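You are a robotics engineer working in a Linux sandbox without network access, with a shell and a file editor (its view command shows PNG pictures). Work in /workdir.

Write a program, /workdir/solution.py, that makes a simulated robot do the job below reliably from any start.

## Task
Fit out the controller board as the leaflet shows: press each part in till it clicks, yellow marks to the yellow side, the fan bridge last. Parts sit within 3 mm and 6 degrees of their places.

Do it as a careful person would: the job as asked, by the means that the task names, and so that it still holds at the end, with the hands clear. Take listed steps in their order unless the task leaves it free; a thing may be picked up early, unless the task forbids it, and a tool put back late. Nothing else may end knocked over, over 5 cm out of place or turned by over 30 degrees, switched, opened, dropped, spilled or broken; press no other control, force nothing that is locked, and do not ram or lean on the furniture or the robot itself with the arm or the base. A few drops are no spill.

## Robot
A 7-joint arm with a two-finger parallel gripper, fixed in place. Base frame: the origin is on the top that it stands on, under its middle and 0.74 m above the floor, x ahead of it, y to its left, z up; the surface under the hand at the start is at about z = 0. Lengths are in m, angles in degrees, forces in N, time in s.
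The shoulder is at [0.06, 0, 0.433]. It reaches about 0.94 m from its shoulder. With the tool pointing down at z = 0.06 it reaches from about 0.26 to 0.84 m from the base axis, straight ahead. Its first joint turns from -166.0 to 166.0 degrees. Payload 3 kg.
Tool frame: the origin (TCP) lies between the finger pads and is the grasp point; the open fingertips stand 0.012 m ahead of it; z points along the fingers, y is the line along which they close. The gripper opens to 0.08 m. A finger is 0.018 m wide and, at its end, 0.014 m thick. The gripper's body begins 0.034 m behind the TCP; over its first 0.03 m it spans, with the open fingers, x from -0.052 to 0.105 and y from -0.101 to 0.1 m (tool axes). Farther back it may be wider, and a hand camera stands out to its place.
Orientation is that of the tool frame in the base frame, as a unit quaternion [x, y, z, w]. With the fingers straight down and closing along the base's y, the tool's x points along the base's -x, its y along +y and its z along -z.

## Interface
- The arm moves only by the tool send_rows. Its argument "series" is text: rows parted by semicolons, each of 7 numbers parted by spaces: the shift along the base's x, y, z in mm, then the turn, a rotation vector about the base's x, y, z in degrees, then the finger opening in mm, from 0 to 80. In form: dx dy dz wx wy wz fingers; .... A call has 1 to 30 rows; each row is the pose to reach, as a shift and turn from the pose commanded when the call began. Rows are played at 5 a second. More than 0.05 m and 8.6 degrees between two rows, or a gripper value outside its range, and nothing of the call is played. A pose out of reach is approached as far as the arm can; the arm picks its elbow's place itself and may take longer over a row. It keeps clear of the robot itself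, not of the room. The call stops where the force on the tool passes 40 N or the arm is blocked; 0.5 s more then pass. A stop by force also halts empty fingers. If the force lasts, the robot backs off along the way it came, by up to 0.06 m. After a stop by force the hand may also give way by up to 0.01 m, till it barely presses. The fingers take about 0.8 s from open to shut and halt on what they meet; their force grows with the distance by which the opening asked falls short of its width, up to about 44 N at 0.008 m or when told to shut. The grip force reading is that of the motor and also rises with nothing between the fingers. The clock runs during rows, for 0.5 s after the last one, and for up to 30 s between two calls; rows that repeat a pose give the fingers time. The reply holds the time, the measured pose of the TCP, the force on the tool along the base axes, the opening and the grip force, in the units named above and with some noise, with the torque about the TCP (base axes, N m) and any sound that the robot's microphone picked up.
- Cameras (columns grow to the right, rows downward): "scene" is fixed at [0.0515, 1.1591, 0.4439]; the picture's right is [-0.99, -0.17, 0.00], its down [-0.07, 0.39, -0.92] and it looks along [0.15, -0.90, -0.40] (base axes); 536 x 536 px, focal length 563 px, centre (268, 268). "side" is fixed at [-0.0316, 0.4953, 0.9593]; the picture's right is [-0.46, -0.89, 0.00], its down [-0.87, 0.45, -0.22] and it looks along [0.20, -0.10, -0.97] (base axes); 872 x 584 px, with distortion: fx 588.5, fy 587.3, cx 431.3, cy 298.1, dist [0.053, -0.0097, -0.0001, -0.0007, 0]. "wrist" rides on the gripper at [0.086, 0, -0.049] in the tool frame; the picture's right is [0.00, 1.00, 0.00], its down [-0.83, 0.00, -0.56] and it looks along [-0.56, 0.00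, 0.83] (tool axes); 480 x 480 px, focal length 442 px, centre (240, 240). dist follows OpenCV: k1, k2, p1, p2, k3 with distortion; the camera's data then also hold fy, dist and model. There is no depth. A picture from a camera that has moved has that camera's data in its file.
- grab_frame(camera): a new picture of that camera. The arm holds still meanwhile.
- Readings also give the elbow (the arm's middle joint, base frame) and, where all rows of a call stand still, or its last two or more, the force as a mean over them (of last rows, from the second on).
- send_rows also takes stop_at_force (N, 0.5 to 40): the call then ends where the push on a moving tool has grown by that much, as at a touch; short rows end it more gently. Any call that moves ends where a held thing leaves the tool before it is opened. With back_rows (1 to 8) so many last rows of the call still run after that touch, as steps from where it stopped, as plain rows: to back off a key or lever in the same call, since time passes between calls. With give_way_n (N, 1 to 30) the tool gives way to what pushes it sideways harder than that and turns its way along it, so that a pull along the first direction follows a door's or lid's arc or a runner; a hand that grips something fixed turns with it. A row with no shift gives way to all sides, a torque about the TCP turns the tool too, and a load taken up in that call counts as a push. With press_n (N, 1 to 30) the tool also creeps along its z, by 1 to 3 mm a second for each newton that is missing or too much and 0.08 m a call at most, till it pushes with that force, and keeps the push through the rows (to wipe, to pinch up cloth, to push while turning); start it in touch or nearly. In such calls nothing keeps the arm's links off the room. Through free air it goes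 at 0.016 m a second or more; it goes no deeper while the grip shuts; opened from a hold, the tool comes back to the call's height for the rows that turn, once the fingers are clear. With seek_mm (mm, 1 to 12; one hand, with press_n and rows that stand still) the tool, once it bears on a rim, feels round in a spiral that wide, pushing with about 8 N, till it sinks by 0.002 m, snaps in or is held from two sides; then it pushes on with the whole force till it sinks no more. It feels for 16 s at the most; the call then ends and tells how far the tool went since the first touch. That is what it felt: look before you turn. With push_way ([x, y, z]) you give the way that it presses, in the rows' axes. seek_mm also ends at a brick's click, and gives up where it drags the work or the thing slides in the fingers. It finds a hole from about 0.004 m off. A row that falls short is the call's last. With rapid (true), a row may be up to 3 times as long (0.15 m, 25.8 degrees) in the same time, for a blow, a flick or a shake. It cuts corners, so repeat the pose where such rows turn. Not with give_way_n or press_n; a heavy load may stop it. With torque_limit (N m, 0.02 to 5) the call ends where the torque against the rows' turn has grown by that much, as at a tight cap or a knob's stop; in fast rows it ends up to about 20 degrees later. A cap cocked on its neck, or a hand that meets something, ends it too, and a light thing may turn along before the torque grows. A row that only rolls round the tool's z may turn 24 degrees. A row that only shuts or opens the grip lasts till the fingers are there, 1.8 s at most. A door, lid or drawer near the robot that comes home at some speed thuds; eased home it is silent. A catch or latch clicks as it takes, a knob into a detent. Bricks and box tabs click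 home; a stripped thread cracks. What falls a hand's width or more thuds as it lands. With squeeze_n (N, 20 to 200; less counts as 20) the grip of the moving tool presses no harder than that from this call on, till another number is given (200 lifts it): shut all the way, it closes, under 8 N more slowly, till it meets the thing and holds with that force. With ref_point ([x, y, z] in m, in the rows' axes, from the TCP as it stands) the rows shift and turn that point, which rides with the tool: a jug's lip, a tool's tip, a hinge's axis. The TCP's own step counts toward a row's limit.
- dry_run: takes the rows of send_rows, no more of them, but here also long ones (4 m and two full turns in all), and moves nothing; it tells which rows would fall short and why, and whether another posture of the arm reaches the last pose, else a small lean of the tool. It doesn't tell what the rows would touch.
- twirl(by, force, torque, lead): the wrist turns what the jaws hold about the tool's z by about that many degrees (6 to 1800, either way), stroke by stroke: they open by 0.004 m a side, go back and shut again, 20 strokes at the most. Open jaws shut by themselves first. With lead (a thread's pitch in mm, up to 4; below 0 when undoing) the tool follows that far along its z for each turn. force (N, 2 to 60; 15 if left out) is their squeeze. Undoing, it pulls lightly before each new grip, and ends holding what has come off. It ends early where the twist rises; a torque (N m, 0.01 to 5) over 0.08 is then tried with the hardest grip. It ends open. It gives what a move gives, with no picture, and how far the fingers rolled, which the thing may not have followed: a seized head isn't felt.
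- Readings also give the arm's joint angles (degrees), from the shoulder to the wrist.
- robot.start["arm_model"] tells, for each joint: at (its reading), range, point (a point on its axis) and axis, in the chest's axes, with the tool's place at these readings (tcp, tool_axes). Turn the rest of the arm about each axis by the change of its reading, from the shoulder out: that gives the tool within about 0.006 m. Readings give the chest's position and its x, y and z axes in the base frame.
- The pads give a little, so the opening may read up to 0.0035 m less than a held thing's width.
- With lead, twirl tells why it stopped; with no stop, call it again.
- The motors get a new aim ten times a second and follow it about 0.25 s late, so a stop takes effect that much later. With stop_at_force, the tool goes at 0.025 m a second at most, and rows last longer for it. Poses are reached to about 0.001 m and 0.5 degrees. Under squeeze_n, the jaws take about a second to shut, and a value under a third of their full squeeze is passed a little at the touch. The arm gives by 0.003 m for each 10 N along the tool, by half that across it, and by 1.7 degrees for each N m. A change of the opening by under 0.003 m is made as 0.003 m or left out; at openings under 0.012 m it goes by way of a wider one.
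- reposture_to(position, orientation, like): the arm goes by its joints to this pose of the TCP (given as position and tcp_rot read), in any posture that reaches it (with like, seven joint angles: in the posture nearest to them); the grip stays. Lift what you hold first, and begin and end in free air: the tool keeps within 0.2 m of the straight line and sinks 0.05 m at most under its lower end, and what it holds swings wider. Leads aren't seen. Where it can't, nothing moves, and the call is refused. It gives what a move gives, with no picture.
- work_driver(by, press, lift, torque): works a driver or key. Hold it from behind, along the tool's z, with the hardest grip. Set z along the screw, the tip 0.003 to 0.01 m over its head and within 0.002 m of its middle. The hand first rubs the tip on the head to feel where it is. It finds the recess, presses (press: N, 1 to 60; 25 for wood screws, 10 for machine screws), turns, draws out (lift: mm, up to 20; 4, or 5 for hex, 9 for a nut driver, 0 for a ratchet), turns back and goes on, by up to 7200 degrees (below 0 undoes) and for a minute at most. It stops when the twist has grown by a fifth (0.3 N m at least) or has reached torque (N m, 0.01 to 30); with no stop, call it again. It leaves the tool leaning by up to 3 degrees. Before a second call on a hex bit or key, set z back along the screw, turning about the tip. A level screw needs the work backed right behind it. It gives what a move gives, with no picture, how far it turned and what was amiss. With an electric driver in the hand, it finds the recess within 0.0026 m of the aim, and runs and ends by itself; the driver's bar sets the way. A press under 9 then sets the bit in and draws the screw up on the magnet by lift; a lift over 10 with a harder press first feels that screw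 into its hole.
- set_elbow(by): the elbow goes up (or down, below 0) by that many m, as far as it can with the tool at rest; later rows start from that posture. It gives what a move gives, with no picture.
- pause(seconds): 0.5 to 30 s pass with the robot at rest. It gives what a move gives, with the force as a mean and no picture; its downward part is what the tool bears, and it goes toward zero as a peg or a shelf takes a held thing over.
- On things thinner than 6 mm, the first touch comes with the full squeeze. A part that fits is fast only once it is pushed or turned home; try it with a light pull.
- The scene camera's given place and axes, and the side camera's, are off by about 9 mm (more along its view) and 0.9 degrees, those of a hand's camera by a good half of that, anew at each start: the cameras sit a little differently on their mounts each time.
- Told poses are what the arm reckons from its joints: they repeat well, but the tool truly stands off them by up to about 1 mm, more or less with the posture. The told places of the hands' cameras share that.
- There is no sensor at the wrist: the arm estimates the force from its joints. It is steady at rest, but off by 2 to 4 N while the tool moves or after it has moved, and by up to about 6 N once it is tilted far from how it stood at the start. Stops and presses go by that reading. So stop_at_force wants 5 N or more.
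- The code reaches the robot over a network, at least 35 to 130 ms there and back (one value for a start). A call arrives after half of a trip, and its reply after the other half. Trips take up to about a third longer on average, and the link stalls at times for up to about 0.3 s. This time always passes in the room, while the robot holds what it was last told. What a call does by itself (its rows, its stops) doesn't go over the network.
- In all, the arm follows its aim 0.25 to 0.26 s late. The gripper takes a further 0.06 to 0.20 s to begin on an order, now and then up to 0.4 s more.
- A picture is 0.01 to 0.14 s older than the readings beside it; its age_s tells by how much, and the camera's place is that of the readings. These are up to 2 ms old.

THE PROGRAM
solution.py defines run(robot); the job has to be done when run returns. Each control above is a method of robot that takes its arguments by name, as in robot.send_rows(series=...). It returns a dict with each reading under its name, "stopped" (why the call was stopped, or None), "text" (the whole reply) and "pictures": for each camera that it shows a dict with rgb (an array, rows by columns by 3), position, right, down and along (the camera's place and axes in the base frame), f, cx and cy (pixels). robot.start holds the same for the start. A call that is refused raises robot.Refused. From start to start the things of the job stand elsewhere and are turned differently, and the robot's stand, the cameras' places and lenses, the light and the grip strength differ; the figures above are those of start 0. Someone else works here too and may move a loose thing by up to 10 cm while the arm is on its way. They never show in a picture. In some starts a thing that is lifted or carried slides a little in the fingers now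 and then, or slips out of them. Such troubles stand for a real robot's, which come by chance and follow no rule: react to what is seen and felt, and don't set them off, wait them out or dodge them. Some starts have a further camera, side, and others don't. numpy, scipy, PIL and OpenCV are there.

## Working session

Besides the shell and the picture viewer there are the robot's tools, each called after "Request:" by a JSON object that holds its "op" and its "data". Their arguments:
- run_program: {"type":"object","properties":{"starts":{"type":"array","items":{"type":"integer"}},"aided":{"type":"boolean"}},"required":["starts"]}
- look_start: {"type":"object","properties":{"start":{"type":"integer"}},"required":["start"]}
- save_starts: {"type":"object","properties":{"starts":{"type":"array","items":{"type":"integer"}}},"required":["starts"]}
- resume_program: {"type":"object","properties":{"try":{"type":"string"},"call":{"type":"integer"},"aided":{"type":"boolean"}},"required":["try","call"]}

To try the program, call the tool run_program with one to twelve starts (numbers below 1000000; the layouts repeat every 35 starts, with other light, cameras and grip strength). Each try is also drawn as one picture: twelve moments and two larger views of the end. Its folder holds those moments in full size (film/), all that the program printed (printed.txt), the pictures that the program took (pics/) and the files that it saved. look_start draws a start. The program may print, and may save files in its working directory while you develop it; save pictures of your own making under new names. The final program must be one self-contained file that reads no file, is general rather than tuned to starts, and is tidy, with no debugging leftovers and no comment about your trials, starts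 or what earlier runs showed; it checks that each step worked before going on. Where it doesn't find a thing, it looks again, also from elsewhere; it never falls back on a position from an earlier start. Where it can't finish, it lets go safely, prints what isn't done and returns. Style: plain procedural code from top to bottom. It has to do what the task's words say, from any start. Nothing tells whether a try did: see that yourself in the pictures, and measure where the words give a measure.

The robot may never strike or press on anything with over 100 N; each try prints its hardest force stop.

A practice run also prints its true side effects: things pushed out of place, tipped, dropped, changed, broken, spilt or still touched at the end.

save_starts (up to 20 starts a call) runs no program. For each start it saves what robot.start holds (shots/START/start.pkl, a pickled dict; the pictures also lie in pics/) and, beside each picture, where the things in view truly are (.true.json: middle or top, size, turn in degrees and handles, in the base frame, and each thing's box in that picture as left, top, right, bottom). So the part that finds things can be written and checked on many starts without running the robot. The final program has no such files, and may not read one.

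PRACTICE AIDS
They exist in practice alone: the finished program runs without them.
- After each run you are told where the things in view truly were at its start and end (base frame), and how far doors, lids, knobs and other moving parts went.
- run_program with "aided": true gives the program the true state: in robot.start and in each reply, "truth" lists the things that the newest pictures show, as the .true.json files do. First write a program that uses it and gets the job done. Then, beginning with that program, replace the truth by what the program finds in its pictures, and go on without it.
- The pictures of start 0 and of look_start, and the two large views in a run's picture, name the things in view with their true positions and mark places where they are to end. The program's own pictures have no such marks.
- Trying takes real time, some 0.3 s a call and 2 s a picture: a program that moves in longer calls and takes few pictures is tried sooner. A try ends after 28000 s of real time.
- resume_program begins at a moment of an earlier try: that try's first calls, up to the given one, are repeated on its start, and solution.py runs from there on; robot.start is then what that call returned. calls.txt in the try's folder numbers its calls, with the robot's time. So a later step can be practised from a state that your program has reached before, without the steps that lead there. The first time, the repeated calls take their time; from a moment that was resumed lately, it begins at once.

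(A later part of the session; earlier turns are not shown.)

```bash
cd /workdir; cat src/s8_plans.py
```

```text
# ----------------------------------------------------------------------------------------------------------- planning

def grips_on(kind, limits, axis, cost):
    """Tool poses in the part's frame that hold a box of it along one axis, each with a cost."""
    low, high = np.reshape(limits, (3, 2)).T
    closing, down = np.eye(3)[axis], np.array([0, 1, 0] if axis == 2 else [0, 0, -1])
    width, size = (high - low)[axis], (high - low) * (1 - closing)
    middle = pose(np.array([np.cross(closing, down), closing, down]).T, (low + high) / 2)
    turns = (middle @ spin(z=[0, 180])[:, None] @ spin(y=np.arange(-180, 180, 3))).reshape(-1, 4, 4)
    face = (low + high) / 2 + size * (np.arange(100)[:, None] * [0.819173, 0.671044, 0.5497] % 1 - 0.5)
    across, _, along = np.moveaxis(apply(invert(turns), face), 2, 0)
    depth, side = grid(np.arange(3, 20, 1.1), np.linspace(-1, 1, 9))
    x, z = side * (across.max(1, keepdims=True) + 2), along.min(1, keepdims=True) + depth - 12
    covered = (abs(across[:, None] - x[..., None]) < 9) & (abs(along[:, None] - z[..., None] - 2.5) < 9.5)
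    area = covered.mean(2) * np.prod(size + closing)
    which, spot = np.nonzero(area > 12)
    poses = turns[which] @ shift(x[which, spot], 0, z[which, spot])
    free = clearance(poses, hand(width + 3), solids(kind.body + kind.pins), 2) > 1.3
    cost = cost + 40 / np.sqrt(area[which, spot]) + 0.05 * abs(x[which, spot])
    return Record(width=width, axis=axis, turns=turns, which=which[free], poses=poses[free], cost=cost[free])


def grips(kind):
    if kind.grips is None:
        whole = np.c_[kind.corners.min(0), kind.corners.max(0)]
        if kind.radius > 50:
            faces = [(kind.body[0], 0, 0), (kind.body[0], 1, 2), ((30, 45, -9, 9, 9, 13), 1, 4),
                     ((-45, -30, -9, 9, 9, 13), 1, 4)]
        else:
            faces = [(limits, axis, axis + index) for index, limits in enumerate(kind.body) for axis in (0, 1)]
            faces.append((kind.body[0][:4] + tuple(whole[2]), 2, 7))
        kind.grips = [grips_on(kind, *face) for face in faces]
    return kind.grips


def cost_of_room(tools, opening, blocks):
    """A cost that grows as the hand comes close to things, and is infinite where it would touch them."""
    tips, body = clearance(tools, fingers(opening), blocks, 2), np.zeros(len(tools))
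    body[tips > 0.3] = clearance(tools[tips > 0.3], HAND_BODY, blocks, 8)
    return np.where(body > 2, 1.2 * (2 - tips) + 0.6 * (8 - body) + 0.02 * (180 - tilt_of(tools)), np.inf)


def cost_of_reach(tools):
    """A cost that grows with awkward postures and near the robot's own body, and is infinite out of reach."""
    able, joints = reachable(tools)
    spare = np.minimum(joints - world.arm.range[:, 0], world.arm.range[:, 1] - joints)
    cost = 0.06 * np.maximum(0, abs(joints[:, 2]) - 10) + 0.15 * np.maximum(0, 14 - spare).sum(1)
    return np.where(able, cost + 0.15 * (30 - clearance(tools, HAND_BODY, STAND, 30)), np.inf)


def lowest(frames, body):
    """The height of the lowest corner of a body in each frame."""
    return (frames[..., 2, :3] @ box_corners(body).reshape(-1, 3).T).min(-1) + frames[..., 2, 3]


def hover(tools):
    """The pose from which the tool comes in, and where the camera sees what the fingers are about to take."""
    return shift(z=22) @ tools @ shift(z=-22)


def picks(part, skews=(0,)):
    """The grips that can be taken where the part lies, in groups of the same width and opening. Where the faces lean,
    the hand may also lean less than they do. Grips that are skewed against the faces aren't firm."""
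    blocks, groups, middle = obstacles(part), [], pose(position=middle_of(part))
    outline = apply(invert(middle) @ part.pose, part.kind.corners)
    for grip in grips(part.kind):
        closing = part.pose[:3, grip.axis]
        slope = np.degrees(np.arcsin(np.clip(closing[2], -1, 1)))
        hinge = np.cross(closing, [0, 0, -1]) * np.sign(slope) / max(np.hypot(*closing[:2]), 1e-6)
        eases = sorted({0, min(abs(slope), 25) * (abs(slope) > 6)}) if abs(slope) < 55 else []
        for ease, skew in zip(*grid(eases, skews)):
            turned = spin(z=skew) @ pose(turn(ease * hinge))
            frame = middle @ turned @ invert(middle) @ part.pose
            width = 2 * abs(outline @ frame[:3, grip.axis]).max() if skew else grip.width
            reach = np.full(len(grip.turns), np.inf)
            steep = (tilt_of(frame @ grip.turns) > 112) & (width < 65)
            reach[steep] = cost_of_reach(hover(frame @ grip.turns[steep] @ shift(z=-12)))
            index = np.nonzero(reach[grip.which] < np.inf)[0]
            index = index[lowest(frame @ grip.poses[index], hand(width)) > 0]
            for spare, extra in ((10, 0), (5, 3)):
                opening = max(13, width + spare + 0.25 * ease)
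                cost = cost_of_room(frame @ grip.poses[index], opening, blocks) + extra + 0.15 * (ease + abs(skew))
                free = index[cost < np.inf]
                groups.append(Record(width=width, opening=opening, frame=frame, poses=grip.poses[free], firm=not skew,
                                     cost=cost[cost < np.inf] + grip.cost[free] + reach[grip.which[free]]))
                index = index[cost == np.inf]
    return [group for group in groups if len(group.poses)]


def kit_places(part, next_tools, away_from):
    """Free places on the kit, turned every way, from which the hand can take the part again in the given ways."""
    size, blocks = part.kind.radius, obstacles(part)
    x, y, heading = grid(np.arange(-282, 283, 12), np.arange(-86, 107, 12), np.arange(0, 360, 15))
    places = world.board @ shift(x, y, KIT_TOP) @ spin(z=heading)
    if away_from is not None:
        places = places[length(places[:, :3, 3] - away_from) > 110 + size]
    plot = solids([(-24, 24, -size - 4, size + 4, 2, 30) if size > 50 else (-17, 17, -17, 17, 2, 30)])
    places = places[clearance(places, plot, blocks, 1) > 0]
    corners = abs(apply(invert(world.board) @ places, box_corners(plot)[0] * 0.7) - (0, 10, 0)).max(1)
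    margin = np.minimum(300 - corners[:, 0], 110 - corners[:, 1])
    some = RANDOM.permutation(np.nonzero(margin > -3)[0])[:2500]
    places = places[some]
    cost = 0.004 * length(places[:, :3, 3] - middle_of(part)) + 0.15 * np.maximum(0, 10 - margin[some])
    for tool in next_tools:
        cost = cost + cost_of_room(places @ tool, 52 if size > 50 else 38, blocks)
    places, cost = places[cost < np.inf], cost[cost < np.inf]
    cost = cost + cost_of_reach(places @ next_tools[0])
    return places[cost < np.inf], cost[cost < np.inf]


def set_down(kind, turns):
    """The turned poses moved so that the part's middle is over the origin and its lowest corner is at zero."""
    middles = apply(turns, kind.middle)
    return shift(-middles[:, 0], -middles[:, 1], -apply(turns, kind.corners)[..., 2].min(1)) @ turns


def goals(part, seat, away_from):
    """What can be done with a part, the most useful first: to seat it, stand it on its pins, or lay it down. Gives the
    purpose, places with their costs, and the part's poses at a place."""
    kind, tilt = part.kind, tilt_of(part.pose)
    if seat and (kind.slim or tilt < 40):
        places = world.board @ shift(*seat) @ spin(z=[0] if kind.keyed else [0, 180])
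        yield 'seat', places, np.zeros(len(places)), np.eye(4)[None]
    if kind.tipping:
        lean, way = grid(np.linspace(-1, 1, 5) * kind.tipping, (0, 90))
        yield ('stand', *kit_places(part, shift(z=26) @ tool_pose(np.array([0, 90]), 0), away_from),
               set_down(kind, spin(y=lean) @ spin(z=way)))
    tilts = tilt_of(kind.rests).round()
    for rest in sorted(set(tilts[(tilts > 0) & (tilts < max(tilt + 20, 110))] // 30)):
        turns = set_down(kind, kind.rests[tilts // 30 == rest])
        height = max(16.5, apply(turns[0], kind.middle)[2] + 6)
        again = shift(z=height) @ tool_pose(0, min(54, tilt_of(turns[0])))
        yield ('lay', *kit_places(part, again[None], away_from), turns)


def released(width):
    """The opening that frees a thing of this width."""
    return max(13, width + 5)


def alike(first, second, angle=10, distance=15):
    return (angle_between(first, second) < angle) & (length((first - second)[..., :3, 3]) < distance)


def cost_of_failures(tools):
    return sum((5 * alike(tools, failed) for failed in world.failures), np.zeros(len(tools)))


def pairings(part, group, purpose, places, place_cost, turns):
    """The best ways to take the part by a grip of the group and bring it to a place."""
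    grip, way = grid(np.arange(len(group.poses)), np.arange(len(turns)))
    tools, seating = turns[way] @ group.poses[grip], purpose == 'seat'
    tips, body = lowest(tools, fingers(group.width)), lowest(tools, HAND_BODY)
    cost = (group.cost + cost_of_failures(group.frame @ group.poses))[grip]
    if seating:
        cost += 0.12 * (180 - tilt_of(tools)) + 5 * np.maximum(0, tools[:, 2, 0] - 0.3)
        fit = np.full(len(tools), group.firm)
    else:
        cost += 0.3 * np.maximum(0, 6 - body) + 1.2 * np.maximum(0, 2 - tips)
        same_side = turns[way, 2, :3] @ part.pose[2, :3] > 0.9
        cost += 0.3 * tilt_of(turns[way]) if purpose == 'stand' else 8 * world.laid * same_side
        fit = (tips > 0.3) & (body > -9) & (group.firm | same_side)
    fit &= tilt_of(tools) > 115
    pair, place = grid(np.nonzero(fit)[0][np.argsort(cost[fit])][:6000 if seating else 250], np.arange(len(places)))
    some = RANDOM.permutation(len(pair))[:6000]
    pair, place = pair[some], place[some]
    ends = places[place] @ tools[pair]
    total = cost[pair] + place_cost[place] + cost_of_failures(ends)
    total += cost_of_room(ends, released(group.width), obstacles(part))
    some = np.argsort(total)[:min(400, (total < np.inf).sum())]
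    total[some] += cost_of_reach(hover(ends[some]))
    return [Record(part=part, purpose=purpose, cost=total[i], width=group.width, opening=group.opening, firm=group.firm,
                   pick=group.frame @ group.poses[grip[pair[i]]], grip=group.poses[grip[pair[i]]], place=ends[i],
                   goal=places[place[i]] @ turns[way[pair[i]]]) for i in some if total[i] < np.inf]


def passable(tool, width, opening, blocks):
    """Whether the hand gets from this pose to its hover pose when open, and straight up when shut."""
    ways = straight(tool, hover(tool), 12), shift(z=[0, 9, 18]) @ tool
    gaps = [clearance(way, hand(apart), blocks, 2).min() for way, apart in zip(ways, (opening, width))]
    return min(gaps) > 0 and reachable(np.concatenate(ways))[0].all()


def best_plan(part, groups, seat, away_from=None):
    """The best move that brings the part nearer to its seat, or away from a point. None if there is none."""
    blocks = obstacles(part)
    for goal in goals(part, seat, away_from) if groups else []:
        barred = []
        for plan in sorted((plan for group in groups for plan in pairings(part, group, *goal)), key=lambda p: p.cost):
            ends = [(plan.place, released(plan.width))] + [(plan.pick, plan.opening)] * (not world.held)
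            if len(barred) < 80 and not any(alike(tool, np.reshape(barred, (-1, 4, 4)), 4, 3).any() for tool, _ in ends):
                blocked = [tool for tool, opening in ends if not passable(tool, plan.width, opening, blocks)]
                if not blocked:
                    return plan
                barred += blocked
    return None


def plan_for(part, seat, away_from=None):
    """A move for a part that lies loose, with a firm grip if possible. None if it can't be lifted."""
    gaps = clearance(shift(z=[0, 9, 18]) @ part.pose, solids(part.kind.body), obstacles(part), 1)
    if gaps[1:].min() < min(gaps[0], 0) - 1.5:
        return None
    return (best_plan(part, picks(part), seat, away_from)
            or best_plan(part, picks(part, (-42, -28, -14, 14, 28, 42)), seat, away_from))


def loose_parts_near(part, frame, reach):
    """The other loose parts that would be within reach of this one if it had this pose, the nearest first."""
    gaps = {other: clearance(frame[None], solids(part.kind.body), part_solids(other), reach)[0]
            for other in others_than(part) if not other.seated and (other.sure or other.merit > 20)}
    return sorted((other for other in gaps if gaps[other] < reach), key=gaps.get)


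def in_the_way_of(part, seat):
    """A loose part without which, and those that lie nearer, this one could be moved. None if there is none."""
    everything = world.parts
    for other in loose_parts_near(part, part.pose, 130)[:4]:
        world.parts = others_than(other)
        if plan_for(part, seat):
            world.parts = everything
            return other
    world.parts = everything
    return None
```

```bash
cd /workdir; cat src/s9_actions.py; cat dev/trace.py
```

```text
# ------------------------------------------------------------------------------------------------- handling the parts

def go_exactly(target):
    for _ in range(3):
        if not move(target, 12) or alike(target, tool_now(), 0.2, 0.35):
            break


def lower(depth, force, step=1.0):
    """Goes straight down by that depth or till the force has grown by that much. True if something was felt."""
    move(shift(z=-depth) @ tool_now(), step, stop_at_force=force)
    note('    lower %.1f' % depth, 'z %.2f' % tool_now()[2, 3], bool(world.reply['stopped'])) #D
    return bool(world.reply['stopped'])


def holding():
    return opening_now() > 2


def still_there(part, either_way):
    """Checks in a new picture that the part lies as expected, and corrects its place across the line of sight. Unless
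    it may lie either way round, its yellow mark is checked too."""
    view, middle = among(take_picture(), others_than(part)), middle_of(part)
    sight = middle - camera_of(view)[:3, 3]
    pivot = pose(frame_along(sight / length(sight)), middle)
    x, y = grid(np.arange(-5, 5.1, 0.5), np.arange(-5, 5.1, 0.5))
    frame, quality = track(part, view, part.pose @ spin(z=[0] if either_way else [0, 180]), np.c_[x, y] @ pivot[:3, :2].T,
                           pivot, [1, 1, 0.2, *np.array([1, 1, 2]) * min(1, 30 / part.kind.radius)])
    moved = apply(frame, part.kind.middle) - middle
    note('  check moved', moved.round(1), angle_between(frame, part.pose).round(), *TRACKED) #D
    keep([view], Record(kind=part.kind, pose=frame), 'check') #D
    if quality < 0.08 or length(moved) > (4.5 if quality > 0.15 else 3) or angle_between(frame, part.pose) > 12:
        return False
    part.pose = pose(position=moved) @ part.pose
    return True


def pick_up(plan):
    """Takes the part by the planned grip and lifts it a little. False if it isn't in the hand then."""
    part, offset = plan.part, invert(plan.part.pose) @ plan.pick
    if not travel(hover(plan.pick), plan.opening):
        return False
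    either_way = plan.purpose != 'seat' or not part.kind.keyed
    if not still_there(part, either_way) and cost_of_failures(plan.pick[None])[0] == 0:
        return False
    target = part.pose @ offset
    room = lowest(target, fingers(plan.opening)) - apply(part.pose, part.kind.corners)[:, 2].min()
    if move(shift(z=2) @ target, 8, stop_at_force=12):
        go_exactly(shift(z=-0.7 * (room < 1.5)) @ target)
        part.in_hand = pose(position=(invert(tool_now()) @ target)[:3, 3] * [1, 0, 1]) @ invert(plan.grip)
        width = set_fingers(0)
        note('  grip %.1f of %.1f' % (width, plan.width), 'room %.1f' % room, 'off', (tool_now() - target)[:3, 3].round(1)) #D
        plan.firm &= abs(width + 0.8 - plan.width) < 2.5
        if holding() and (plan.firm or plan.purpose != 'seat'):
            world.held = part
            move(shift(z=18) @ tool_now(), 6)
            return True
        set_fingers(max(plan.opening, width + 5))
    note('! no grip', (tool_now() - target)[:3, 3].round(1)) #D
    move(hover(target), 10)
    return False


def look_in_hand():
    """Measures in a new picture how the part sits between the fingers, and gives the picture."""
    part, picture = world.held, take_picture()
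    view, pads = among(picture, []), invert(part.in_hand) @ shift(z=8)
    part.pose = picture.tool @ part.in_hand
    frame, quality = fit_edges(part.kind.model, [view], part.pose, [0.3, 0.4, 0.3, 0.5, 1, 0.5], [4, 3, 2, 1.5, 1], pads)
    d = invert(pads) @ invert(part.pose) @ frame @ pads; note('  in hand', d[:3, 3].round(1), turn_vector(d).round(1), 'q %.2f' % quality) #D
    keep([view], Record(kind=part.kind, pose=frame), 'hand') #D
    if quality > 0.1:
        part.pose, part.in_hand = frame, invert(picture.tool) @ frame
    return picture


def seen_goal(picture, goal):
    """A place on the board, corrected so that the board round it agrees with the picture."""
    view = among(picture, world.parts, slice(0))
    guess, pivot = slide_onto_edges(BOARD, view, world.board, 10), invert(world.board) @ goal
    frame, quality = fit_edges(BOARD, [view], guess, [2, 2, 1.5, 0.3, 0.3, 0.4], [5, 3, 2, 1.5, 1], pivot)
    d = invert(goal) @ frame @ pivot; note('  board', d[:3, 3].round(1), turn_vector(d).round(1), 'q %.2f' % quality) #D
    keep([view], Record(kind=Record(model=BOARD, middle=pivot[:3, 3], radius=25, name='board'), pose=frame), 'board') #D
    return frame @ pivot if quality > 0.12 else goal


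def let_go():
    part = world.held
    part.pose, part.sure, world.held = tool_now() @ part.in_hand, False, None
    set_fingers(released(opening_now() + 0.8))
    move(hover(tool_now()), 10)


def put_down(plan):
    """Lowers the part till it touches, and leaves it there."""
    if move(shift(z=5) @ plan.goal @ invert(world.held.in_hand), 4, stop_at_force=10):
        lower(11, 6, 0.7)
    let_go()


def press_on(part, spot):
    """Presses with the shut fingertips on a spot of a part that is in its slot. Gives how far the spot then stands
    above its seated height: infinite if the part isn't felt there, and None if the hand can't get there."""
    depth = -part.kind.corners[:, 2].min()
    tools = pose(position=apply(part.pose, spot)) @ tool_pose(np.arange(0, 360, 15), 0) @ shift(z=-12)
    cost = cost_of_room(tools, 0, obstacles(part)) + cost_of_reach(tools) + 0.02 * angle_between(tools, tool_now())
    tool, height = tools[cost.argmin()], np.inf
    if cost.min() == np.inf or not travel(shift(z=depth + 20) @ tool, 0):
        note('! no press') #D
        return None
    go_exactly(shift(z=depth + 3) @ tool)
    if lower(depth + 7, 6, 1.5) and -2 < (tool_now() - tool)[2, 3] < depth + 1.5:
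        note('  touch at %.1f' % (tool_now() - tool)[2, 3]) #D
        lower(depth + 16, 34, 1.5)
        height = (tool_now() - tool)[2, 3]
    note('  pressed to %.1f' % (tool_now() - tool)[2, 3], 'clicks', world.clicks) #D
    move(shift(z=depth + 20) @ tool, 15)
    return height


def press_home(part):
    """Presses a part till it has clicked and is down. Without a click it counts only if it's all the way down."""
    spots = [(-85, 0, 13), (85, 0, 13)] if part.kind.radius > 50 else [(0, 0, part.kind.corners[:, 2].max())]
    for _ in range(3):
        heights = [height for height in (press_on(part, spot) for spot in spots) if height is not None]
        if np.inf in heights:
            return False
        if world.clicks > 0 and max(heights, default=0) < 2.5:
            return True
    return max(heights, default=np.inf) < 1.5


def height_over(goal):
    return (tool_now() @ world.held.in_hand - goal)[2, 3]


def feel_in(goal, depth):
    """Feels for the slot with the held part and presses it in. A fuse may fold over between the pads if it's rubbed
    about, so the mouth of its slot is first found by dipping it here and there."""
    part = world.held
    starts, heights = shift(z=depth + 1.5) @ goal @ shift(y=[0, 1.3, -1.3]) @ invert(part.in_hand), []
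    for start in starts if 'fuse' in part.kind.name else []:
        go_exactly(start)
        lower(4.5, 6, 0.6)
        heights.append(height_over(goal) + 0.3 * bool(heights))
        note('  dipped to %.1f' % height_over(goal)) #D
        move(shift(z=depth + 1.5 - height_over(goal)) @ tool_now())
    go_exactly(starts[np.argmin(heights or [0])])
    send(rows_text(tool_now(), np.array([tool_now()] * 10), 0), press_n=30, seek_mm=2.5, push_way=[0, 0, -1])


def insert(plan):
    """Brings the held part into its slot and presses it home. False if it's still in the hand after that."""
    part, depth = world.held, -world.held.kind.corners[:, 2].min()
    for twist in (0, 1, -1):
        go_exactly(shift(z=depth + 4) @ plan.goal @ invert(part.in_hand))
        if not holding():
            break
        goal, world.clicks = seen_goal(look_in_hand(), plan.goal), 0
        if not fits(plan):
            break
        feel_in(goal @ spin(z=twist * 50 / part.kind.radius), depth)
        note('  sought to', (invert(goal) @ tool_now() @ part.in_hand)[:3, 3].round(1), 'of', depth, 'clicks', world.clicks, 'width %.1f' % opening_now()) #D
        if holding() and (world.clicks > 0 or height_over(goal) < depth - 1.5):
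            let_go()
            part.pose = goal
            part.sure = part.seated = press_home(part)
            return True
        move(shift(z=max(4, depth + 4 - height_over(goal))) @ tool_now())
    return False


def fits(plan):
    """Whether the hand has room at the planned place, as the part sits in it now."""
    tool = plan.goal @ invert(world.held.in_hand)
    return clearance(tool[None], hand(opening_now()), obstacles(world.held), 2)[0] > -1.5 and reachable(tool[None])[0][0]


def carry_out(plan, seat):
    """Brings the part to the planned place. If that fails, finds another for the grip as it is, or puts it back."""
    part, back = plan.part, Record(purpose='back', goal=plan.part.pose, firm=False)
    note('plan', part.kind.name, describe(plan), 't=%.0f' % world.reply['time_s']) #D
    if not pick_up(plan):
        world.failures.append(plan.pick)
    for attempt in range(4):
        if not world.held:
            break
        arrived = holding() and travel(shift(z=18) @ plan.goal @ invert(part.in_hand))
        if arrived and plan.purpose == 'stand':
            look_in_hand()
        if not holding():
            note('! dropped') #D
            part.pose, world.held = pose(position=[*tool_now()[:2, 3], KIT_TOP]), None
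        elif plan is back or arrived and plan.purpose != 'seat' and fits(plan):
            put_down(plan)
        elif not (arrived and plan.purpose == 'seat' and insert(plan)) and holding():
            world.failures.append(plan.place)
            grip = Record(width=opening_now(), opening=0, frame=tool_now() @ part.in_hand, firm=True,
                          poses=invert(part.in_hand)[None], cost=np.zeros(1))
            plan = attempt < 2 and best_plan(part, [grip], None if plan.purpose == 'seat' else seat) or back
            note('! replan', 'back' if plan is back else describe(plan)) #D
    if world.held:
        let_go()
    if not part.seated:
        find_again(part)


def clear_away(other, place):
    """Looks closely at a loose part that is in the way and, if it's really there, takes it away from a place."""
    plan = other.sure and plan_for(other, None, place)
    if plan:
        carry_out(plan, None)
    else:
        inspect(other)


def fit(name, seat):
    """Brings a part of this kind into its seat, in as many moves as it takes."""
    world.failures, world.laid, seated = [], 0, world.board @ shift(*seat)
    for _ in range(16):
        part = find(name)
        if not part:
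            return False
        plan = plan_for(part, seat)
        hindered = plan and plan.purpose != 'seat' and tilt_of(part.pose) < 5
        others = loose_parts_near(part, seated, 70 if hindered else 8)
        if others:
            note('! by the seat:', others[0].kind.name, where(others[0].pose), others[0].sure) #D
            clear_away(others[0], seated[:3, 3])
        elif plan:
            carry_out(plan, seat)
            world.laid = (world.laid + 1) * (plan.purpose == 'lay')
            if part.seated:
                return True
        else:
            other = in_the_way_of(part, seat)
            note('! no plan for', name, where(part.pose), 'in the way', other and other.kind.name) #D
            if other:
                clear_away(other, middle_of(part))
            else:
                inspect(part)
    return False


def explore():
    """Finds the board, what stands round it, and the loose parts. False if the board isn't found."""
    pictures = learn_scene() or learn_scene()
    if not pictures:
        return False
    learn_white(pictures)
    foot = find_leaflet(pictures)
    world.leaflet = world.board @ shift(y=240) if foot is None else foot
    if foot is not None:
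        world.furniture[1] = leaflet_solids(foot @ shift(y=-3), 215)
    world.furniture.append(cloth_solids(pictures))
    dump(pictures) #D
    survey(pictures)
    return True


def run(robot):
    connect(robot)
    prepare_kinds()
    undone = list(STEPS)
    if explore():
        while undone and fit(undone[0][0], undone[0][1:]):
            undone.pop(0)
    move(shift(z=max(0, 200 - tool_now()[2, 3])) @ tool_now(), opening=80, stop_at_force=15)
    print('Not fitted: ' + ', '.join(step[0] for step in undone) if undone else 'All parts are fitted.')


LOG, TILES = open('log.txt', 'w'), []
def note(*items):
    print(*items, '[p%d t%d]' % (len(SHOTS) - 1, len(TILES)) if str(items[0]).startswith(('plan', '  seen', '  check', '  in hand', '!')) else '', file=LOG, flush=True)
TRACKED = [0, 0]
def trace_reply():
    r = world.reply; extra = [l for l in r['text'].split('\n') if l.startswith(('heard', 'the tool went')) or 'reach' in l or 'short' in l]
    if r['stopped'] or extra: note('   >', (r['stopped'] or '').split(';')[0][8:90], ' | '.join(extra)[:200], np.round(r['ft_force']))
def where(T):
    d = invert(world.board) @ T
    return '(%.1f %.1f %.1f) tilt %.0f' % (*d[:3, 3], tilt_of(d))
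def describe(plan):
    B = invert(world.board); a, b = B @ plan.pick, B @ plan.place
    st = lambda T: (180 - tilt_of(T)) * np.sign(T[2, 0] + 1e-9)
    return '%s w%.0f o%.0f c%.1f pick %+.0f place %+.0f at %s' % (plan.purpose, plan.width, plan.opening, plan.cost, st(a), st(b), where(plan.goal))
def keep(views, part, tag):
    for p in views:
        size = 200; c = apply(seen_from(p, part.pose), part.kind.middle); half = part.kind.radius * 1.25 * p.focal / max(c[2], 30); o = project(p, c) - half; sc = size / 2 / half
        im = (255 * (np.clip(p.image, 0, 255)[..., ::-1] / 255.) ** 0.7).astype(np.uint8)
        im = cv2.warpAffine(im, np.float32([[sc, 0, (0.5 - o[0]) * sc - 0.5], [0, sc, (0.5 - o[1]) * sc - 0.5]]), (size, size), flags=cv2.INTER_CUBIC)
        for q in visible_edges(part.kind.model, p, seen_from(p, part.pose))[1]:
            cv2.circle(im, tuple(np.round(((q - o + 0.5) * sc - 0.5) * 16).astype(int)), 6, (255, 0, 255), -1, cv2.LINE_AA, 4)
        s = '%d %s p%d' % (len(TILES), tag, len(SHOTS) - 1)
        cv2.putText(im, s, (2, 12), 0, 0.42, (0, 0, 0), 3); cv2.putText(im, s, (2, 12), 0, 0.42, (255, 255, 255), 1)
        cv2.imwrite('tile%03d.jpg' % len(TILES), im); TILES.append(tag)
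def dump(pictures):
    import pickle
    pickle.dump(dict(error=world.camera_error, board=world.board, told=[p.told for p in pictures], white=world.white, leaflet=world.leaflet), open('scene.pkl', 'wb'))
SHOTS, TRUTH = [], []
def take_picture():
    import pickle, sys
    r = world.robot.grab_frame(camera='wrist'); picture = read_picture(r['pictures']['wrist']); TRUTH[:] = r.get('truth') or []
    f = sys._getframe(1); loc = f.f_locals
    st = {k: v for k, v in vars(world).items() if k not in ('robot', 'parts', 'held', 'reply', 'arm')}
    st['reply'] = {k: v for k, v in world.reply.items() if k not in ('pictures', 'truth')}
    st['parts'] = [{**{k: v for k, v in vars(p).items() if k not in ('views', 'kind')}, 'views': None, 'kind': p.kind.name, 'held': p is world.held, 'this': p is loc.get('part')} for p in world.parts]
    st['caller'] = f.f_code.co_name; st['told'] = picture.told; st['truth'] = list(TRUTH)
    pickle.dump(st, open('state%03d.pkl' % len(SHOTS), 'wb')); SHOTS.append(0)
    return picture
_run = run
def run(robot):
    import time, traceback, pickle
    np.set_printoptions(precision=2, suppress=True, linewidth=200)
    try:
        _run(robot)
    except Exception:
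        traceback.print_exc(file=LOG); print('CRASH', traceback.format_exc()[-300:])
    note('cpu %.0f' % time.process_time()); LOG.flush()
_fit = fit
def fit(name, seat):
    import traceback
    try: ok = _fit(name, seat)
    except Exception:
        traceback.print_exc(file=LOG); print('CRASH', traceback.format_exc()[-200:]); ok = False; world.held = None
        set_fingers(40); move(shift(z=60) @ tool_now())
    if not ok:
        note('! FAILED', name); print('FAILED', name)
        world.parts.append(Record(kind=KINDS[name], pose=shift(z=-500), sure=True, seated=True, merit=0, views=None))
    return True
```

```bash
cd /workdir; export OMP_NUM_THREADS=1 OPENBLAS_NUM_THREADS=1; cat dev/lib.py; cat dev/t13.py; cat dev/t24.py; for r in 43 54 55 57; do echo == $r; grep -n -E '^!|^plan' runs/034_start$r/log.txt | cut -c1-130 | tail -14; done
```

```text
import glob,pickle,re,sys,time,os
for _f in sorted(glob.glob('/workdir/src/s*.py')): exec(compile(open(_f).read(),_f,'exec'))
from io_ import load,dataset
def note(*a): print(*a)
def keep(*a): pass
TRACKED=[0,0]
_rp=read_picture
def read_picture(shot,opening,position=None):
    axes=np.array([shot['right'],shot['down'],shot['along']]).T; keep_=world.reply
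    if position is None: position=(pose(axes,1000*np.array(shot['position']))@invert(CAMERA))[:3,3]/1000
    world.reply=dict(position=position,tcp_rot=[0,1,0,0],gripper_width=opening/1000); p=_rp(shot); world.reply=keep_; return p
def where(T): d=invert(world.board)@T; return '(%.1f %.1f %.1f) tilt %.0f'%(*d[:3,3],tilt_of(d))
import vis0
np.set_printoptions(precision=2,suppress=True,linewidth=200)
def truth(layout):
    blk=open('/workdir/all.txt').read().split('--- ')[1+layout%35].split('\n')[1:]; out=[]
    for l in blk:
        m=re.match(r'\s*(.*?) (\[.*?\]) (\[.*?\]) (\S+) (\S+) (\[.*?\])',l)
        if m: out.append(Record(name=m[1],p=1000*np.array(eval(m[2])),yaw=float(m[4]),tilt=float(m[5]),kind=([k for k in KINDS if all(w in m[1] for w in k.split())]+[None])[0]))
    return out
def setup(n):
    connect(Record(start=pickle.load(open(f'/workdir/shots/{n%35}/start.pkl','rb'))))
def survey_set(run):
    n=int(run.split('start')[1]); setup(n); s=pickle.load(open(f'/workdir/runs/{run}/scene.pkl','rb'))
    world.camera_error,world.board=s['error'],s['board']; P=[read_picture(v,80) for v in load(run)]
    world.furniture=[board_solids()]
    return [p for p in P if any(abs(p.told-t)[:3,:3].max()<0.003 and abs(p.told-t).max()<7 for t in s['told'])],truth(n),P
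def bgr(p,g=0.7): return (255*(np.clip(p.image,0,255)[...,::-1]/255.)**g).astype(np.uint8).copy()
def draw(im,p,model,T,col=(255,0,255),sc=1,o=(0,0)):
    for q in visible_edges(model,p,seen_from(p,T))[1]: cv2.circle(im,tuple(np.round(((q-o+0.5)*sc-0.5)*16).astype(int)),10,col,-1,cv2.LINE_AA,4)
def crop(p,model,T,mm=24,size=200,pt=None,edges=True):
    c=apply(seen_from(p,T),(model.low.min(0)+model.high.max(0))/2 if pt is None else pt); half=mm*p.focal/max(c[2],30); o=project(p,c)-half; sc=size/2/half
    im=cv2.warpAffine(bgr(p),np.float32([[sc,0,(0.5-o[0])*sc-0.5],[0,sc,(0.5-o[1])*sc-0.5]]),(size,size),flags=cv2.INTER_CUBIC)
    if edges: draw(im,p,model,T,sc=sc,o=o)
    return im
def text(im,s,y=12): cv2.putText(im,s,(2,y),0,0.42,(0,0,0),3); cv2.putText(im,s,(2,y),0,0.42,(255,255,255),1); return im
R14=sorted(os.path.basename(f) for f in glob.glob('/workdir/runs/014_*'))
def kinds():
    import hashlib,inspect
    s=open('/workdir/src/s7_search.py').read(); key=hashlib.md5((open('/workdir/src/s2_models.py').read()+s[:s.index('def skins_seen')]).encode()).hexdigest()[:8]; f=f'/tmp/kinds_{key}.pkl'
    if not os.path.exists(f): prepare_kinds(); pickle.dump(KINDS,open(f,'wb'))
    KINDS.update(pickle.load(open(f,'rb')))
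def kind_of(name): return KINDS[[k for k in KINDS if all(w in name for w in k.split())][0]]

def restore(run,i):
    """State at picture i of a run; gives (picture, the part in question)."""
    import json
    setup(int(run.split('start')[1])); st=pickle.load(open(f'/workdir/runs/{run}/state{i:03d}.pkl','rb'))
    parts=st.pop('parts'); vars(world).update(st); world.parts=[Record(**{**p,'kind':KINDS[p['kind']]}) for p in parts]
    world.held=([p for p in world.parts if p.held]+[None])[0]
    return picture_of(run,i),([p for p in world.parts if p.this]+[world.held])[0]
def picture_of(run,i):
    import json
    st=pickle.load(open(f'/workdir/runs/{run}/state{i:03d}.pkl','rb'))
    f=sorted(glob.glob(f'/workdir/runs/{run}/pics/*_wrist.png'),key=lambda f:int(os.path.basename(f).split('_')[0]))[1+i]
    d=json.load(open(f[:-4]+'.json')); d['rgb']=cv2.imread(f)[...,::-1].copy()
    assert length(1000*np.array(d['position'])-st['told'][:3,3])<7
    return read_picture(d,1000*st['reply']['gripper_width'],st['reply']['position'] if int(run[:3])>23 else None)
def sheet(ims,c=7):
    ims=list(ims); c=min(c,len(ims)); ims+=[ims[0]*0]*(-len(ims)%c)
    cv2.imwrite('/workdir/pics/a.png',np.vstack([np.hstack(ims[i:i+c]) for i in range(0,len(ims),c)]))
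def states(run,caller=None):
    for f in sorted(glob.glob(f'/workdir/runs/{run}/state*.pkl')):
        st=pickle.load(open(f,'rb'))
        if caller in (None,st['caller']): yield int(f[-7:-4]),st
def true_of(kind,point):
    c=[t for t in world.truth if all(w in t['name'] for w in kind.name.split())]
    return min(c,key=lambda t:length(1000*np.array(t['centre'])-point)) if c else None
def runs(*pre): return sorted(os.path.basename(f) for p in pre for f in glob.glob(f'/workdir/runs/{p}*'))
def short(kind): return ''.join(w[0] for w in kind.name.split())+kind.name.split()[-1][1]
from lib import *
kinds()
def describe(plan):
    B = invert(world.board); a, b = B @ plan.pick, B @ plan.place
    st = lambda T: (180 - tilt_of(T)) * np.sign(T[2, 0] + 1e-9)
    return '%s%s w%.0f o%.0f c%.1f pick %+.0f place %+.0f at %s' % (plan.purpose,'' if plan.firm else ' SKEW', plan.width, plan.opening, plan.cost, st(a), st(b), where(plan.goal))
run,i,names=sys.argv[1],int(sys.argv[2]),sys.argv[3:]; restore(run,i); world.held=None; world.failures=[]
print('leaflet',(invert(world.board)@world.leaflet)[:2,3],turn_vector(invert(world.board)@world.leaflet), 'cloth',len(world.furniture[2][0]))
for part in list(world.parts):
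    if (part.kind.name in names or not names and part.merit>100) and not part.seated:
        t=time.time(); seat=[s[1:] for s in STEPS if s[0]==part.kind.name][0]
        if not part.sure: settle(part)
        pl=plan_for(part,seat); print(part.kind.name,where(part.pose),'->',pl and describe(pl),'%.1fs'%(time.time()-t))
        if not pl:
            o=in_the_way_of(part,seat); print('   in the way',o and o.kind.name)
            if o: pl=plan_for(o,None,part); print('   ',pl and describe(pl),'%.1fs'%(time.time()-t))
from lib import *
kinds()
run=sys.argv[1]; pic,part=restore(run,int(sys.argv[2]))
for p in world.parts: print(p.kind.name,where(p.pose),p.sure,p.seated,round(p.merit))
== 43
295:plan plug stand w21 o31 c71.9 pick -21 place +65 at (270.2 82.2 19.0) tilt 4 t=1289 [p119 t124]
296:! no route [p119 t124]
298:plan plug stand w21 o31 c76.9 pick -21 place +65 at (258.2 82.2 19.0) tilt 4 t=1300 [p121 t126]
299:! no route [p121 t126]
301:plan plug stand w21 o31 c81.9 pick -21 place +65 at (258.2 82.2 19.0) tilt 4 t=1310 [p123 t128]
302:! no route [p123 t128]
304:plan plug stand w21 o31 c87.0 pick -21 place +65 at (270.1 70.2 19.0) tilt 4 t=1321 [p125 t130]
305:! no route [p125 t130]
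307:plan plug stand w21 o31 c92.0 pick -21 place +65 at (258.2 82.2 19.0) tilt 4 t=1331 [p127 t132]
308:! no route [p127 t132]
310:plan plug stand w21 o31 c97.1 pick -21 place +65 at (246.2 82.2 19.0) tilt 4 t=1341 [p129 t134]
311:! no route [p129 t134]
313:! FAILED plug [p131 t136]
315:plan fan bridge seat w40 o50 c3.1 pick -0 place +0 at (-0.0 32.0 46.0) tilt 0 t=1358 [p133 t138]
== 54
122:! FAILED red driver [p74 t67]
124:plan red fuse lay w19 o29 c16.9 pick -3 place -3 at (-150.0 -83.0 14.5) tilt 90 t=731 [p76 t69]
130:plan red fuse seat w19 o29 c17.9 pick +57 place -33 at (-70.0 -8.0 34.6) tilt 0 t=768 [p79 t72]
152:plan blue fuse seat w5 o15 c4.0 pick -0 place +0 at (-28.0 -8.0 34.6) tilt 0 t=838 [p83 t77]
175:plan radio seat w20 o30 c5.5 pick -0 place +0 at (68.0 -10.0 34.6) tilt 0 t=899 [p87 t82]
189:plan relay lay w23 o33 c4.3 pick -0 place +0 at (254.3 75.6 19.8) tilt 90 t=955 [p91 t87]
195:plan relay stand w23 o33 c5.2 pick -39 place +51 at (270.0 82.0 19.2) tilt 0 t=995 [p94 t90]
202:plan relay seat w23 o33 c2.7 pick -0 place +0 at (18.0 -10.0 34.6) tilt 0 t=1037 [p98 t94]
216:plan memory stick seat w17 o27 c6.0 pick -15 place -15 at (52.0 -48.0 34.6) tilt 0 t=1087 [p102 t99]
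230:plan plug stand w21 o31 c14.7 pick -24 place +62 at (258.1 82.2 19.0) tilt 4 t=1138 [p106 t104]
238:plan plug seat w21 o31 c3.3 pick -0 place +0 at (-68.0 -46.0 34.6) tilt 0 t=1181 [p110 t108]
252:plan plug stand w21 o31 c7.0 pick -36 place +52 at (246.1 70.1 18.9) tilt 2 t=1234 [p114 t113]
260:plan plug seat w21 o31 c3.4 pick -0 place +0 at (-24.0 -46.0 34.6) tilt 0 t=1274 [p118 t117]
274:plan fan bridge seat w40 o50 c3.1 pick +0 place +0 at (0.0 32.0 46.0) tilt 0 t=1325 [p122 t122]
== 55
163:plan radio seat w20 o30 c10.4 pick -9 place -9 at (68.0 -10.0 34.6) tilt 0 t=728 [p60 t57]
177:plan relay lay w23 o33 c6.3 pick -0 place +0 at (-138.0 -78.6 19.8) tilt 90 t=788 [p64 t62]
183:plan relay stand w23 o33 c5.7 pick +57 place -33 at (-222.0 34.0 19.2) tilt 0 t=831 [p67 t65]
190:plan relay seat w23 o33 c2.3 pick -0 place +0 at (18.0 -10.0 34.6) tilt 0 t=874 [p71 t69]
208:! overview [p83 t80]
211:! overview [p91 t81]
214:! FAILED memory stick [p99 t82]
215:plan plug lay w21 o31 c5.9 pick +18 place +18 at (254.5 93.1 18.5) tilt 90 t=1005 [p99 t82]
221:plan plug stand w21 o31 c7.3 pick +57 place -33 at (174.0 46.0 18.8) tilt 0 t=1043 [p102 t85]
229:plan plug seat w21 o31 c4.1 pick -0 place +0 at (-68.0 -46.0 34.6) tilt 0 t=1089 [p106 t89]
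242:plan plug lay w21 o31 c14.8 pick -3 place -3 at (242.5 93.1 18.5) tilt 90 t=1136 [p108 t92]
248:plan plug stand w21 o31 c7.0 pick +57 place -33 at (210.0 94.0 18.8) tilt 0 t=1171 [p111 t95]
256:plan plug seat w21 o31 c4.0 pick -0 place +0 at (-24.0 -46.0 34.6) tilt 0 t=1219 [p115 t99]
269:plan fan bridge seat w40 o50 c3.1 pick +0 place +0 at (0.0 32.0 46.0) tilt 0 t=1260 [p117 t102]
== 57
193:! overview [p86 t74]
202:! FAILED red fuse [p98 t78]
203:plan blue fuse lay w19 o29 c18.6 pick +30 place +30 at (255.4 80.5 14.5) tilt 90 t=944 [p98 t78]
209:plan blue fuse seat w19 o29 c16.8 pick +57 place -33 at (-28.0 -8.0 34.6) tilt 0 t=981 [p101 t81]
231:plan radio seat w20 o33 c8.4 pick -1 place +0 at (68.0 -10.0 34.6) tilt 0 t=1053 [p103 t84]
244:plan relay stand w23 o33 c14.8 pick -30 place +58 at (258.2 94.1 19.4) tilt 2 t=1102 [p105 t87]
252:plan relay seat w23 o33 c2.5 pick +0 place +0 at (18.0 -10.0 34.6) tilt 0 t=1146 [p109 t91]
265:plan memory stick seat w8 o18 c6.3 pick -6 place -6 at (52.0 -48.0 34.6) tilt 0 t=1196 [p111 t94]
278:plan plug lay w21 o31 c4.9 pick -0 place +0 at (242.5 93.1 18.5) tilt 90 t=1245 [p113 t97]
284:plan plug stand w21 o31 c8.1 pick -33 place +53 at (258.2 46.1 19.0) tilt 4 t=1280 [p116 t100]
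291:plan plug seat w21 o31 c4.3 pick -0 place +0 at (-68.0 -46.0 34.6) tilt 0 t=1318 [p120 t104]
304:plan plug stand w21 o31 c6.4 pick +57 place -33 at (258.0 70.0 18.8) tilt 0 t=1361 [p122 t107]
311:plan plug seat w21 o31 c3.9 pick +0 place +0 at (-24.0 -46.0 34.6) tilt 0 t=1406 [p126 t111]
324:plan fan bridge seat w40 o50 c3.1 pick +0 place +0 at (0.0 32.0 46.0) tilt 0 t=1454 [p128 t114]
```

```bash
cd /workdir; export OMP_NUM_THREADS=1 OPENBLAS_NUM_THREADS=1; sed -n 252,296p runs/034_start43/log.txt | cut -c1-170; echo ======; sed -n 1,20p runs/034_start54/log.txt | cut -c1-150; echo ...; sed -n 85,123p runs/034_start54/log.txt | cut -c1-150
```

```text
  check moved [ 0.3  0.  -0.2] 0.0 [600. 600. 338. 480. 270.] [0.33 0.33 0.16 0.19 0.27] [p96 t99]
  grip 20.4 of 20.6 room 8.9 off [0.3 0.  0. ] 
  in hand [-0.2  0.1 -0.4] [-0.   0.7  0. ] q 0.20 [p97 t100]
  board [-0.8  0.   0. ] [ 0.1 -0.   0.1] q 0.29 
   > in row 10: it sank and bears again, or is held from two sides the tool went since the first touch: [0.0001, 0.0003, -0.0055] | heard: snap [ 1. -1.  1.] 
  sought to [-0.5 -0.1  0.1] of 6.8 clicks 1 width 20.4 
   > in row 10: the force on the tool changed by as much as was asked  [ 0. -1. -0.] 
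    lower 13.8 z 61.40 True 
  touch at 0.6 
   > in row 11: the force on the tool changed by as much as was asked  [ 1. -0.  2.] 
    lower 22.8 z 60.90 True 
  pressed to 0.1 clicks 1 
  seen plug (154.0 64.5 18.2) tilt 90 merit 532.0 0.33  [p99 t102]
plan plug stand w21 o31 c22.1 pick -21 place +65 at (246.2 82.2 19.0) tilt 4 t=1189 [p99 t104]
! no route [p99 t104]
  seen plug (154.2 64.5 18.2) tilt 90 merit 521.0 0.33  [p101 t104]
plan plug stand w21 o31 c27.0 pick -21 place +65 at (270.1 70.2 19.0) tilt 4 t=1199 [p101 t106]
! no route [p101 t106]
  seen plug (154.0 64.5 18.2) tilt 90 merit 528.0 0.34  [p103 t106]
plan plug stand w21 o31 c32.0 pick -21 place +65 at (270.1 70.2 19.0) tilt 4 t=1210 [p103 t108]
! no route [p103 t108]
  seen plug (154.1 64.4 18.2) tilt 90 merit 526.0 0.34  [p105 t108]
plan plug stand w21 o31 c36.8 pick -21 place +65 at (270.1 70.2 19.0) tilt 4 t=1220 [p105 t110]
! no route [p105 t110]
  seen plug (153.2 64.6 18.2) tilt 90 merit 513.0 0.31  [p107 t110]
plan plug stand w21 o31 c42.5 pick -21 place +65 at (246.2 82.2 19.0) tilt 4 t=1230 [p107 t112]
! no route [p107 t112]
  seen plug (153.9 64.6 18.2) tilt 90 merit 533.0 0.33  [p109 t112]
plan plug stand w21 o31 c47.0 pick -21 place +65 at (258.2 82.2 19.0) tilt 4 t=1240 [p109 t114]
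! no route [p109 t114]
  seen plug (153.6 64.6 18.2) tilt 90 merit 512.0 0.32  [p111 t114]
plan plug stand w21 o31 c51.9 pick -21 place +65 at (270.1 70.2 19.0) tilt 4 t=1250 [p111 t116]
! no route [p111 t116]
  seen plug (154.1 64.7 18.2) tilt 90 merit 505.0 0.33  [p113 t116]
plan plug stand w21 o31 c57.0 pick -21 place +65 at (270.1 70.2 19.0) tilt 4 t=1260 [p113 t118]
! no route [p113 t118]
  seen plug (154.0 64.4 18.2) tilt 90 merit 521.0 0.33  [p115 t118]
plan plug stand w21 o31 c61.9 pick -21 place +65 at (258.2 82.2 19.0) tilt 4 t=1269 [p115 t120]
! no route [p115 t120]
  seen plug (154.2 64.7 18.2) tilt 90 merit 522.0 0.32  [p117 t120]
plan plug stand w21 o31 c66.9 pick -21 place +65 at (258.2 82.2 19.0) tilt 4 t=1279 [p117 t122]
! no route [p117 t122]
  seen plug (154.2 64.1 18.2) tilt 90 merit 530.0 0.35  [p119 t122]
plan plug stand w21 o31 c71.9 pick -21 place +65 at (270.2 82.2 19.0) tilt 4 t=1289 [p119 t124]
! no route [p119 t124]
======
  holder q 0.16 
  rough fan bridge (-187.5 95.0 18.2) tilt 0 3630 
  rough plug (159.0 67.7 18.5) tilt 87 491 
  rough plug (288.3 20.6 14.3) tilt 90 471 
  rough red fuse (-61.7 103.5 14.4) tilt 90 331 
  rough red driver (-316.1 72.7 7.5) tilt 92 324 
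  rough blue driver (-35.3 -148.0 8.4) tilt 105 304 
  rough blue driver (-234.5 -19.9 22.2) tilt 108 257 
  rough blue driver (-254.8 -85.1 21.2) tilt 87 223 
  rough memory stick (261.5 -26.0 22.8) tilt 4 146 
  rough blue fuse (-155.1 4.0 22.3) tilt 9 91 
  rough relay (286.6 82.9 22.1) tilt 99 586 
  rough radio (210.0 5.3 23.3) tilt 0 173 
  seen blue driver (-33.7 -146.9 7.3) tilt 94 merit 356.0 0.35  [p12 t0]
plan blue driver stand w14 o24 c16.1 pick -16 place +64 at (-138.0 -87.2 19.4) tilt 14 t=82 [p12 t2]
  check moved [-0.2 -0.1  0.3] 0.0 [412. 412. 256. 264. 174.] [0.43 0.43 0.34 0.35 0.24] [p13 t2]
  grip 12.6 of 14.0 room 4.1 off [-0.7 -0.1 -0. ] 
  in hand [0.  0.1 0.1] [ 0.  -0.1 -0. ] q 0.34 [p14 t3]
   > in row 13: the force on the tool changed by as much as was asked  [ 4. -3.  1.] 
    lower 11.0 z 37.70 True 
...
  touch at -0.3 
   > in row 10: the force on the tool changed by as much as was asked  [ 1. -2.  3.] 
    lower 22.0 z 62.70 True 
  pressed to -0.7 clicks 1 
  seen red driver (-315.7 72.0 7.3) tilt 94 merit 300.0 0.32  [p42 t33]
! no plan for red driver (-315.7 72.0 7.3) tilt 94 in the way None [p42 t35]
  seen red driver (-315.7 72.2 7.3) tilt 94 merit 360.0 0.35  [p44 t35]
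! no plan for red driver (-315.7 72.2 7.3) tilt 94 in the way None [p44 t37]
  seen red driver (-316.4 72.0 7.3) tilt 94 merit 353.0 0.36  [p46 t37]
! no plan for red driver (-316.4 72.0 7.3) tilt 94 in the way None [p46 t39]
  seen red driver (-316.8 72.2 7.3) tilt 94 merit 328.0 0.3  [p48 t39]
! no plan for red driver (-316.8 72.2 7.3) tilt 94 in the way None [p48 t41]
  seen red driver (-316.2 72.3 7.3) tilt 94 merit 363.0 0.37  [p50 t41]
! no plan for red driver (-316.2 72.3 7.3) tilt 94 in the way None [p50 t43]
  seen red driver (-316.1 72.3 7.3) tilt 94 merit 327.0 0.37  [p52 t43]
! no plan for red driver (-316.1 72.3 7.3) tilt 94 in the way None [p52 t45]
  seen red driver (-316.4 72.4 7.3) tilt 94 merit 359.0 0.35  [p54 t45]
! no plan for red driver (-316.4 72.4 7.3) tilt 94 in the way None [p54 t47]
  seen red driver (-316.1 72.2 7.3) tilt 94 merit 329.0 0.36  [p56 t47]
! no plan for red driver (-316.1 72.2 7.3) tilt 94 in the way None [p56 t49]
  seen red driver (-316.4 72.2 7.3) tilt 94 merit 357.0 0.36  [p58 t49]
! no plan for red driver (-316.4 72.2 7.3) tilt 94 in the way None [p58 t51]
  seen red driver (-315.9 72.3 7.3) tilt 94 merit 352.0 0.35  [p60 t51]
! no plan for red driver (-315.9 72.3 7.3) tilt 94 in the way None [p60 t53]
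  seen red driver (-316.2 72.2 7.3) tilt 94 merit 352.0 0.37  [p62 t53]
! no plan for red driver (-316.2 72.2 7.3) tilt 94 in the way None [p62 t55]
  seen red driver (-316.4 72.3 7.3) tilt 94 merit 358.0 0.36  [p64 t55]
! no plan for red driver (-316.4 72.3 7.3) tilt 94 in the way None [p64 t57]
  seen red driver (-316.2 72.0 7.3) tilt 94 merit 356.0 0.36  [p66 t57]
! no plan for red driver (-316.2 72.0 7.3) tilt 94 in the way None [p66 t59]
  seen red driver (-316.1 72.5 7.3) tilt 94 merit 362.0 0.35  [p68 t59]
! no plan for red driver (-316.1 72.5 7.3) tilt 94 in the way None [p68 t61]
  seen red driver (-316.2 72.2 7.3) tilt 94 merit 359.0 0.37  [p70 t61]
! no plan for red driver (-316.2 72.2 7.3) tilt 94 in the way None [p70 t63]
  seen red driver (-316.3 72.2 7.3) tilt 94 merit 347.0 0.35  [p72 t63]
! no plan for red driver (-316.3 72.2 7.3) tilt 94 in the way None [p72 t65]
  seen red driver (-315.8 72.4 7.3) tilt 94 merit 311.0 0.36  [p74 t65]
! FAILED red driver [p74 t67]
  seen red fuse (-61.5 103.6 13.9) tilt 90 merit 333.0 0.32  [p76 t67]
```

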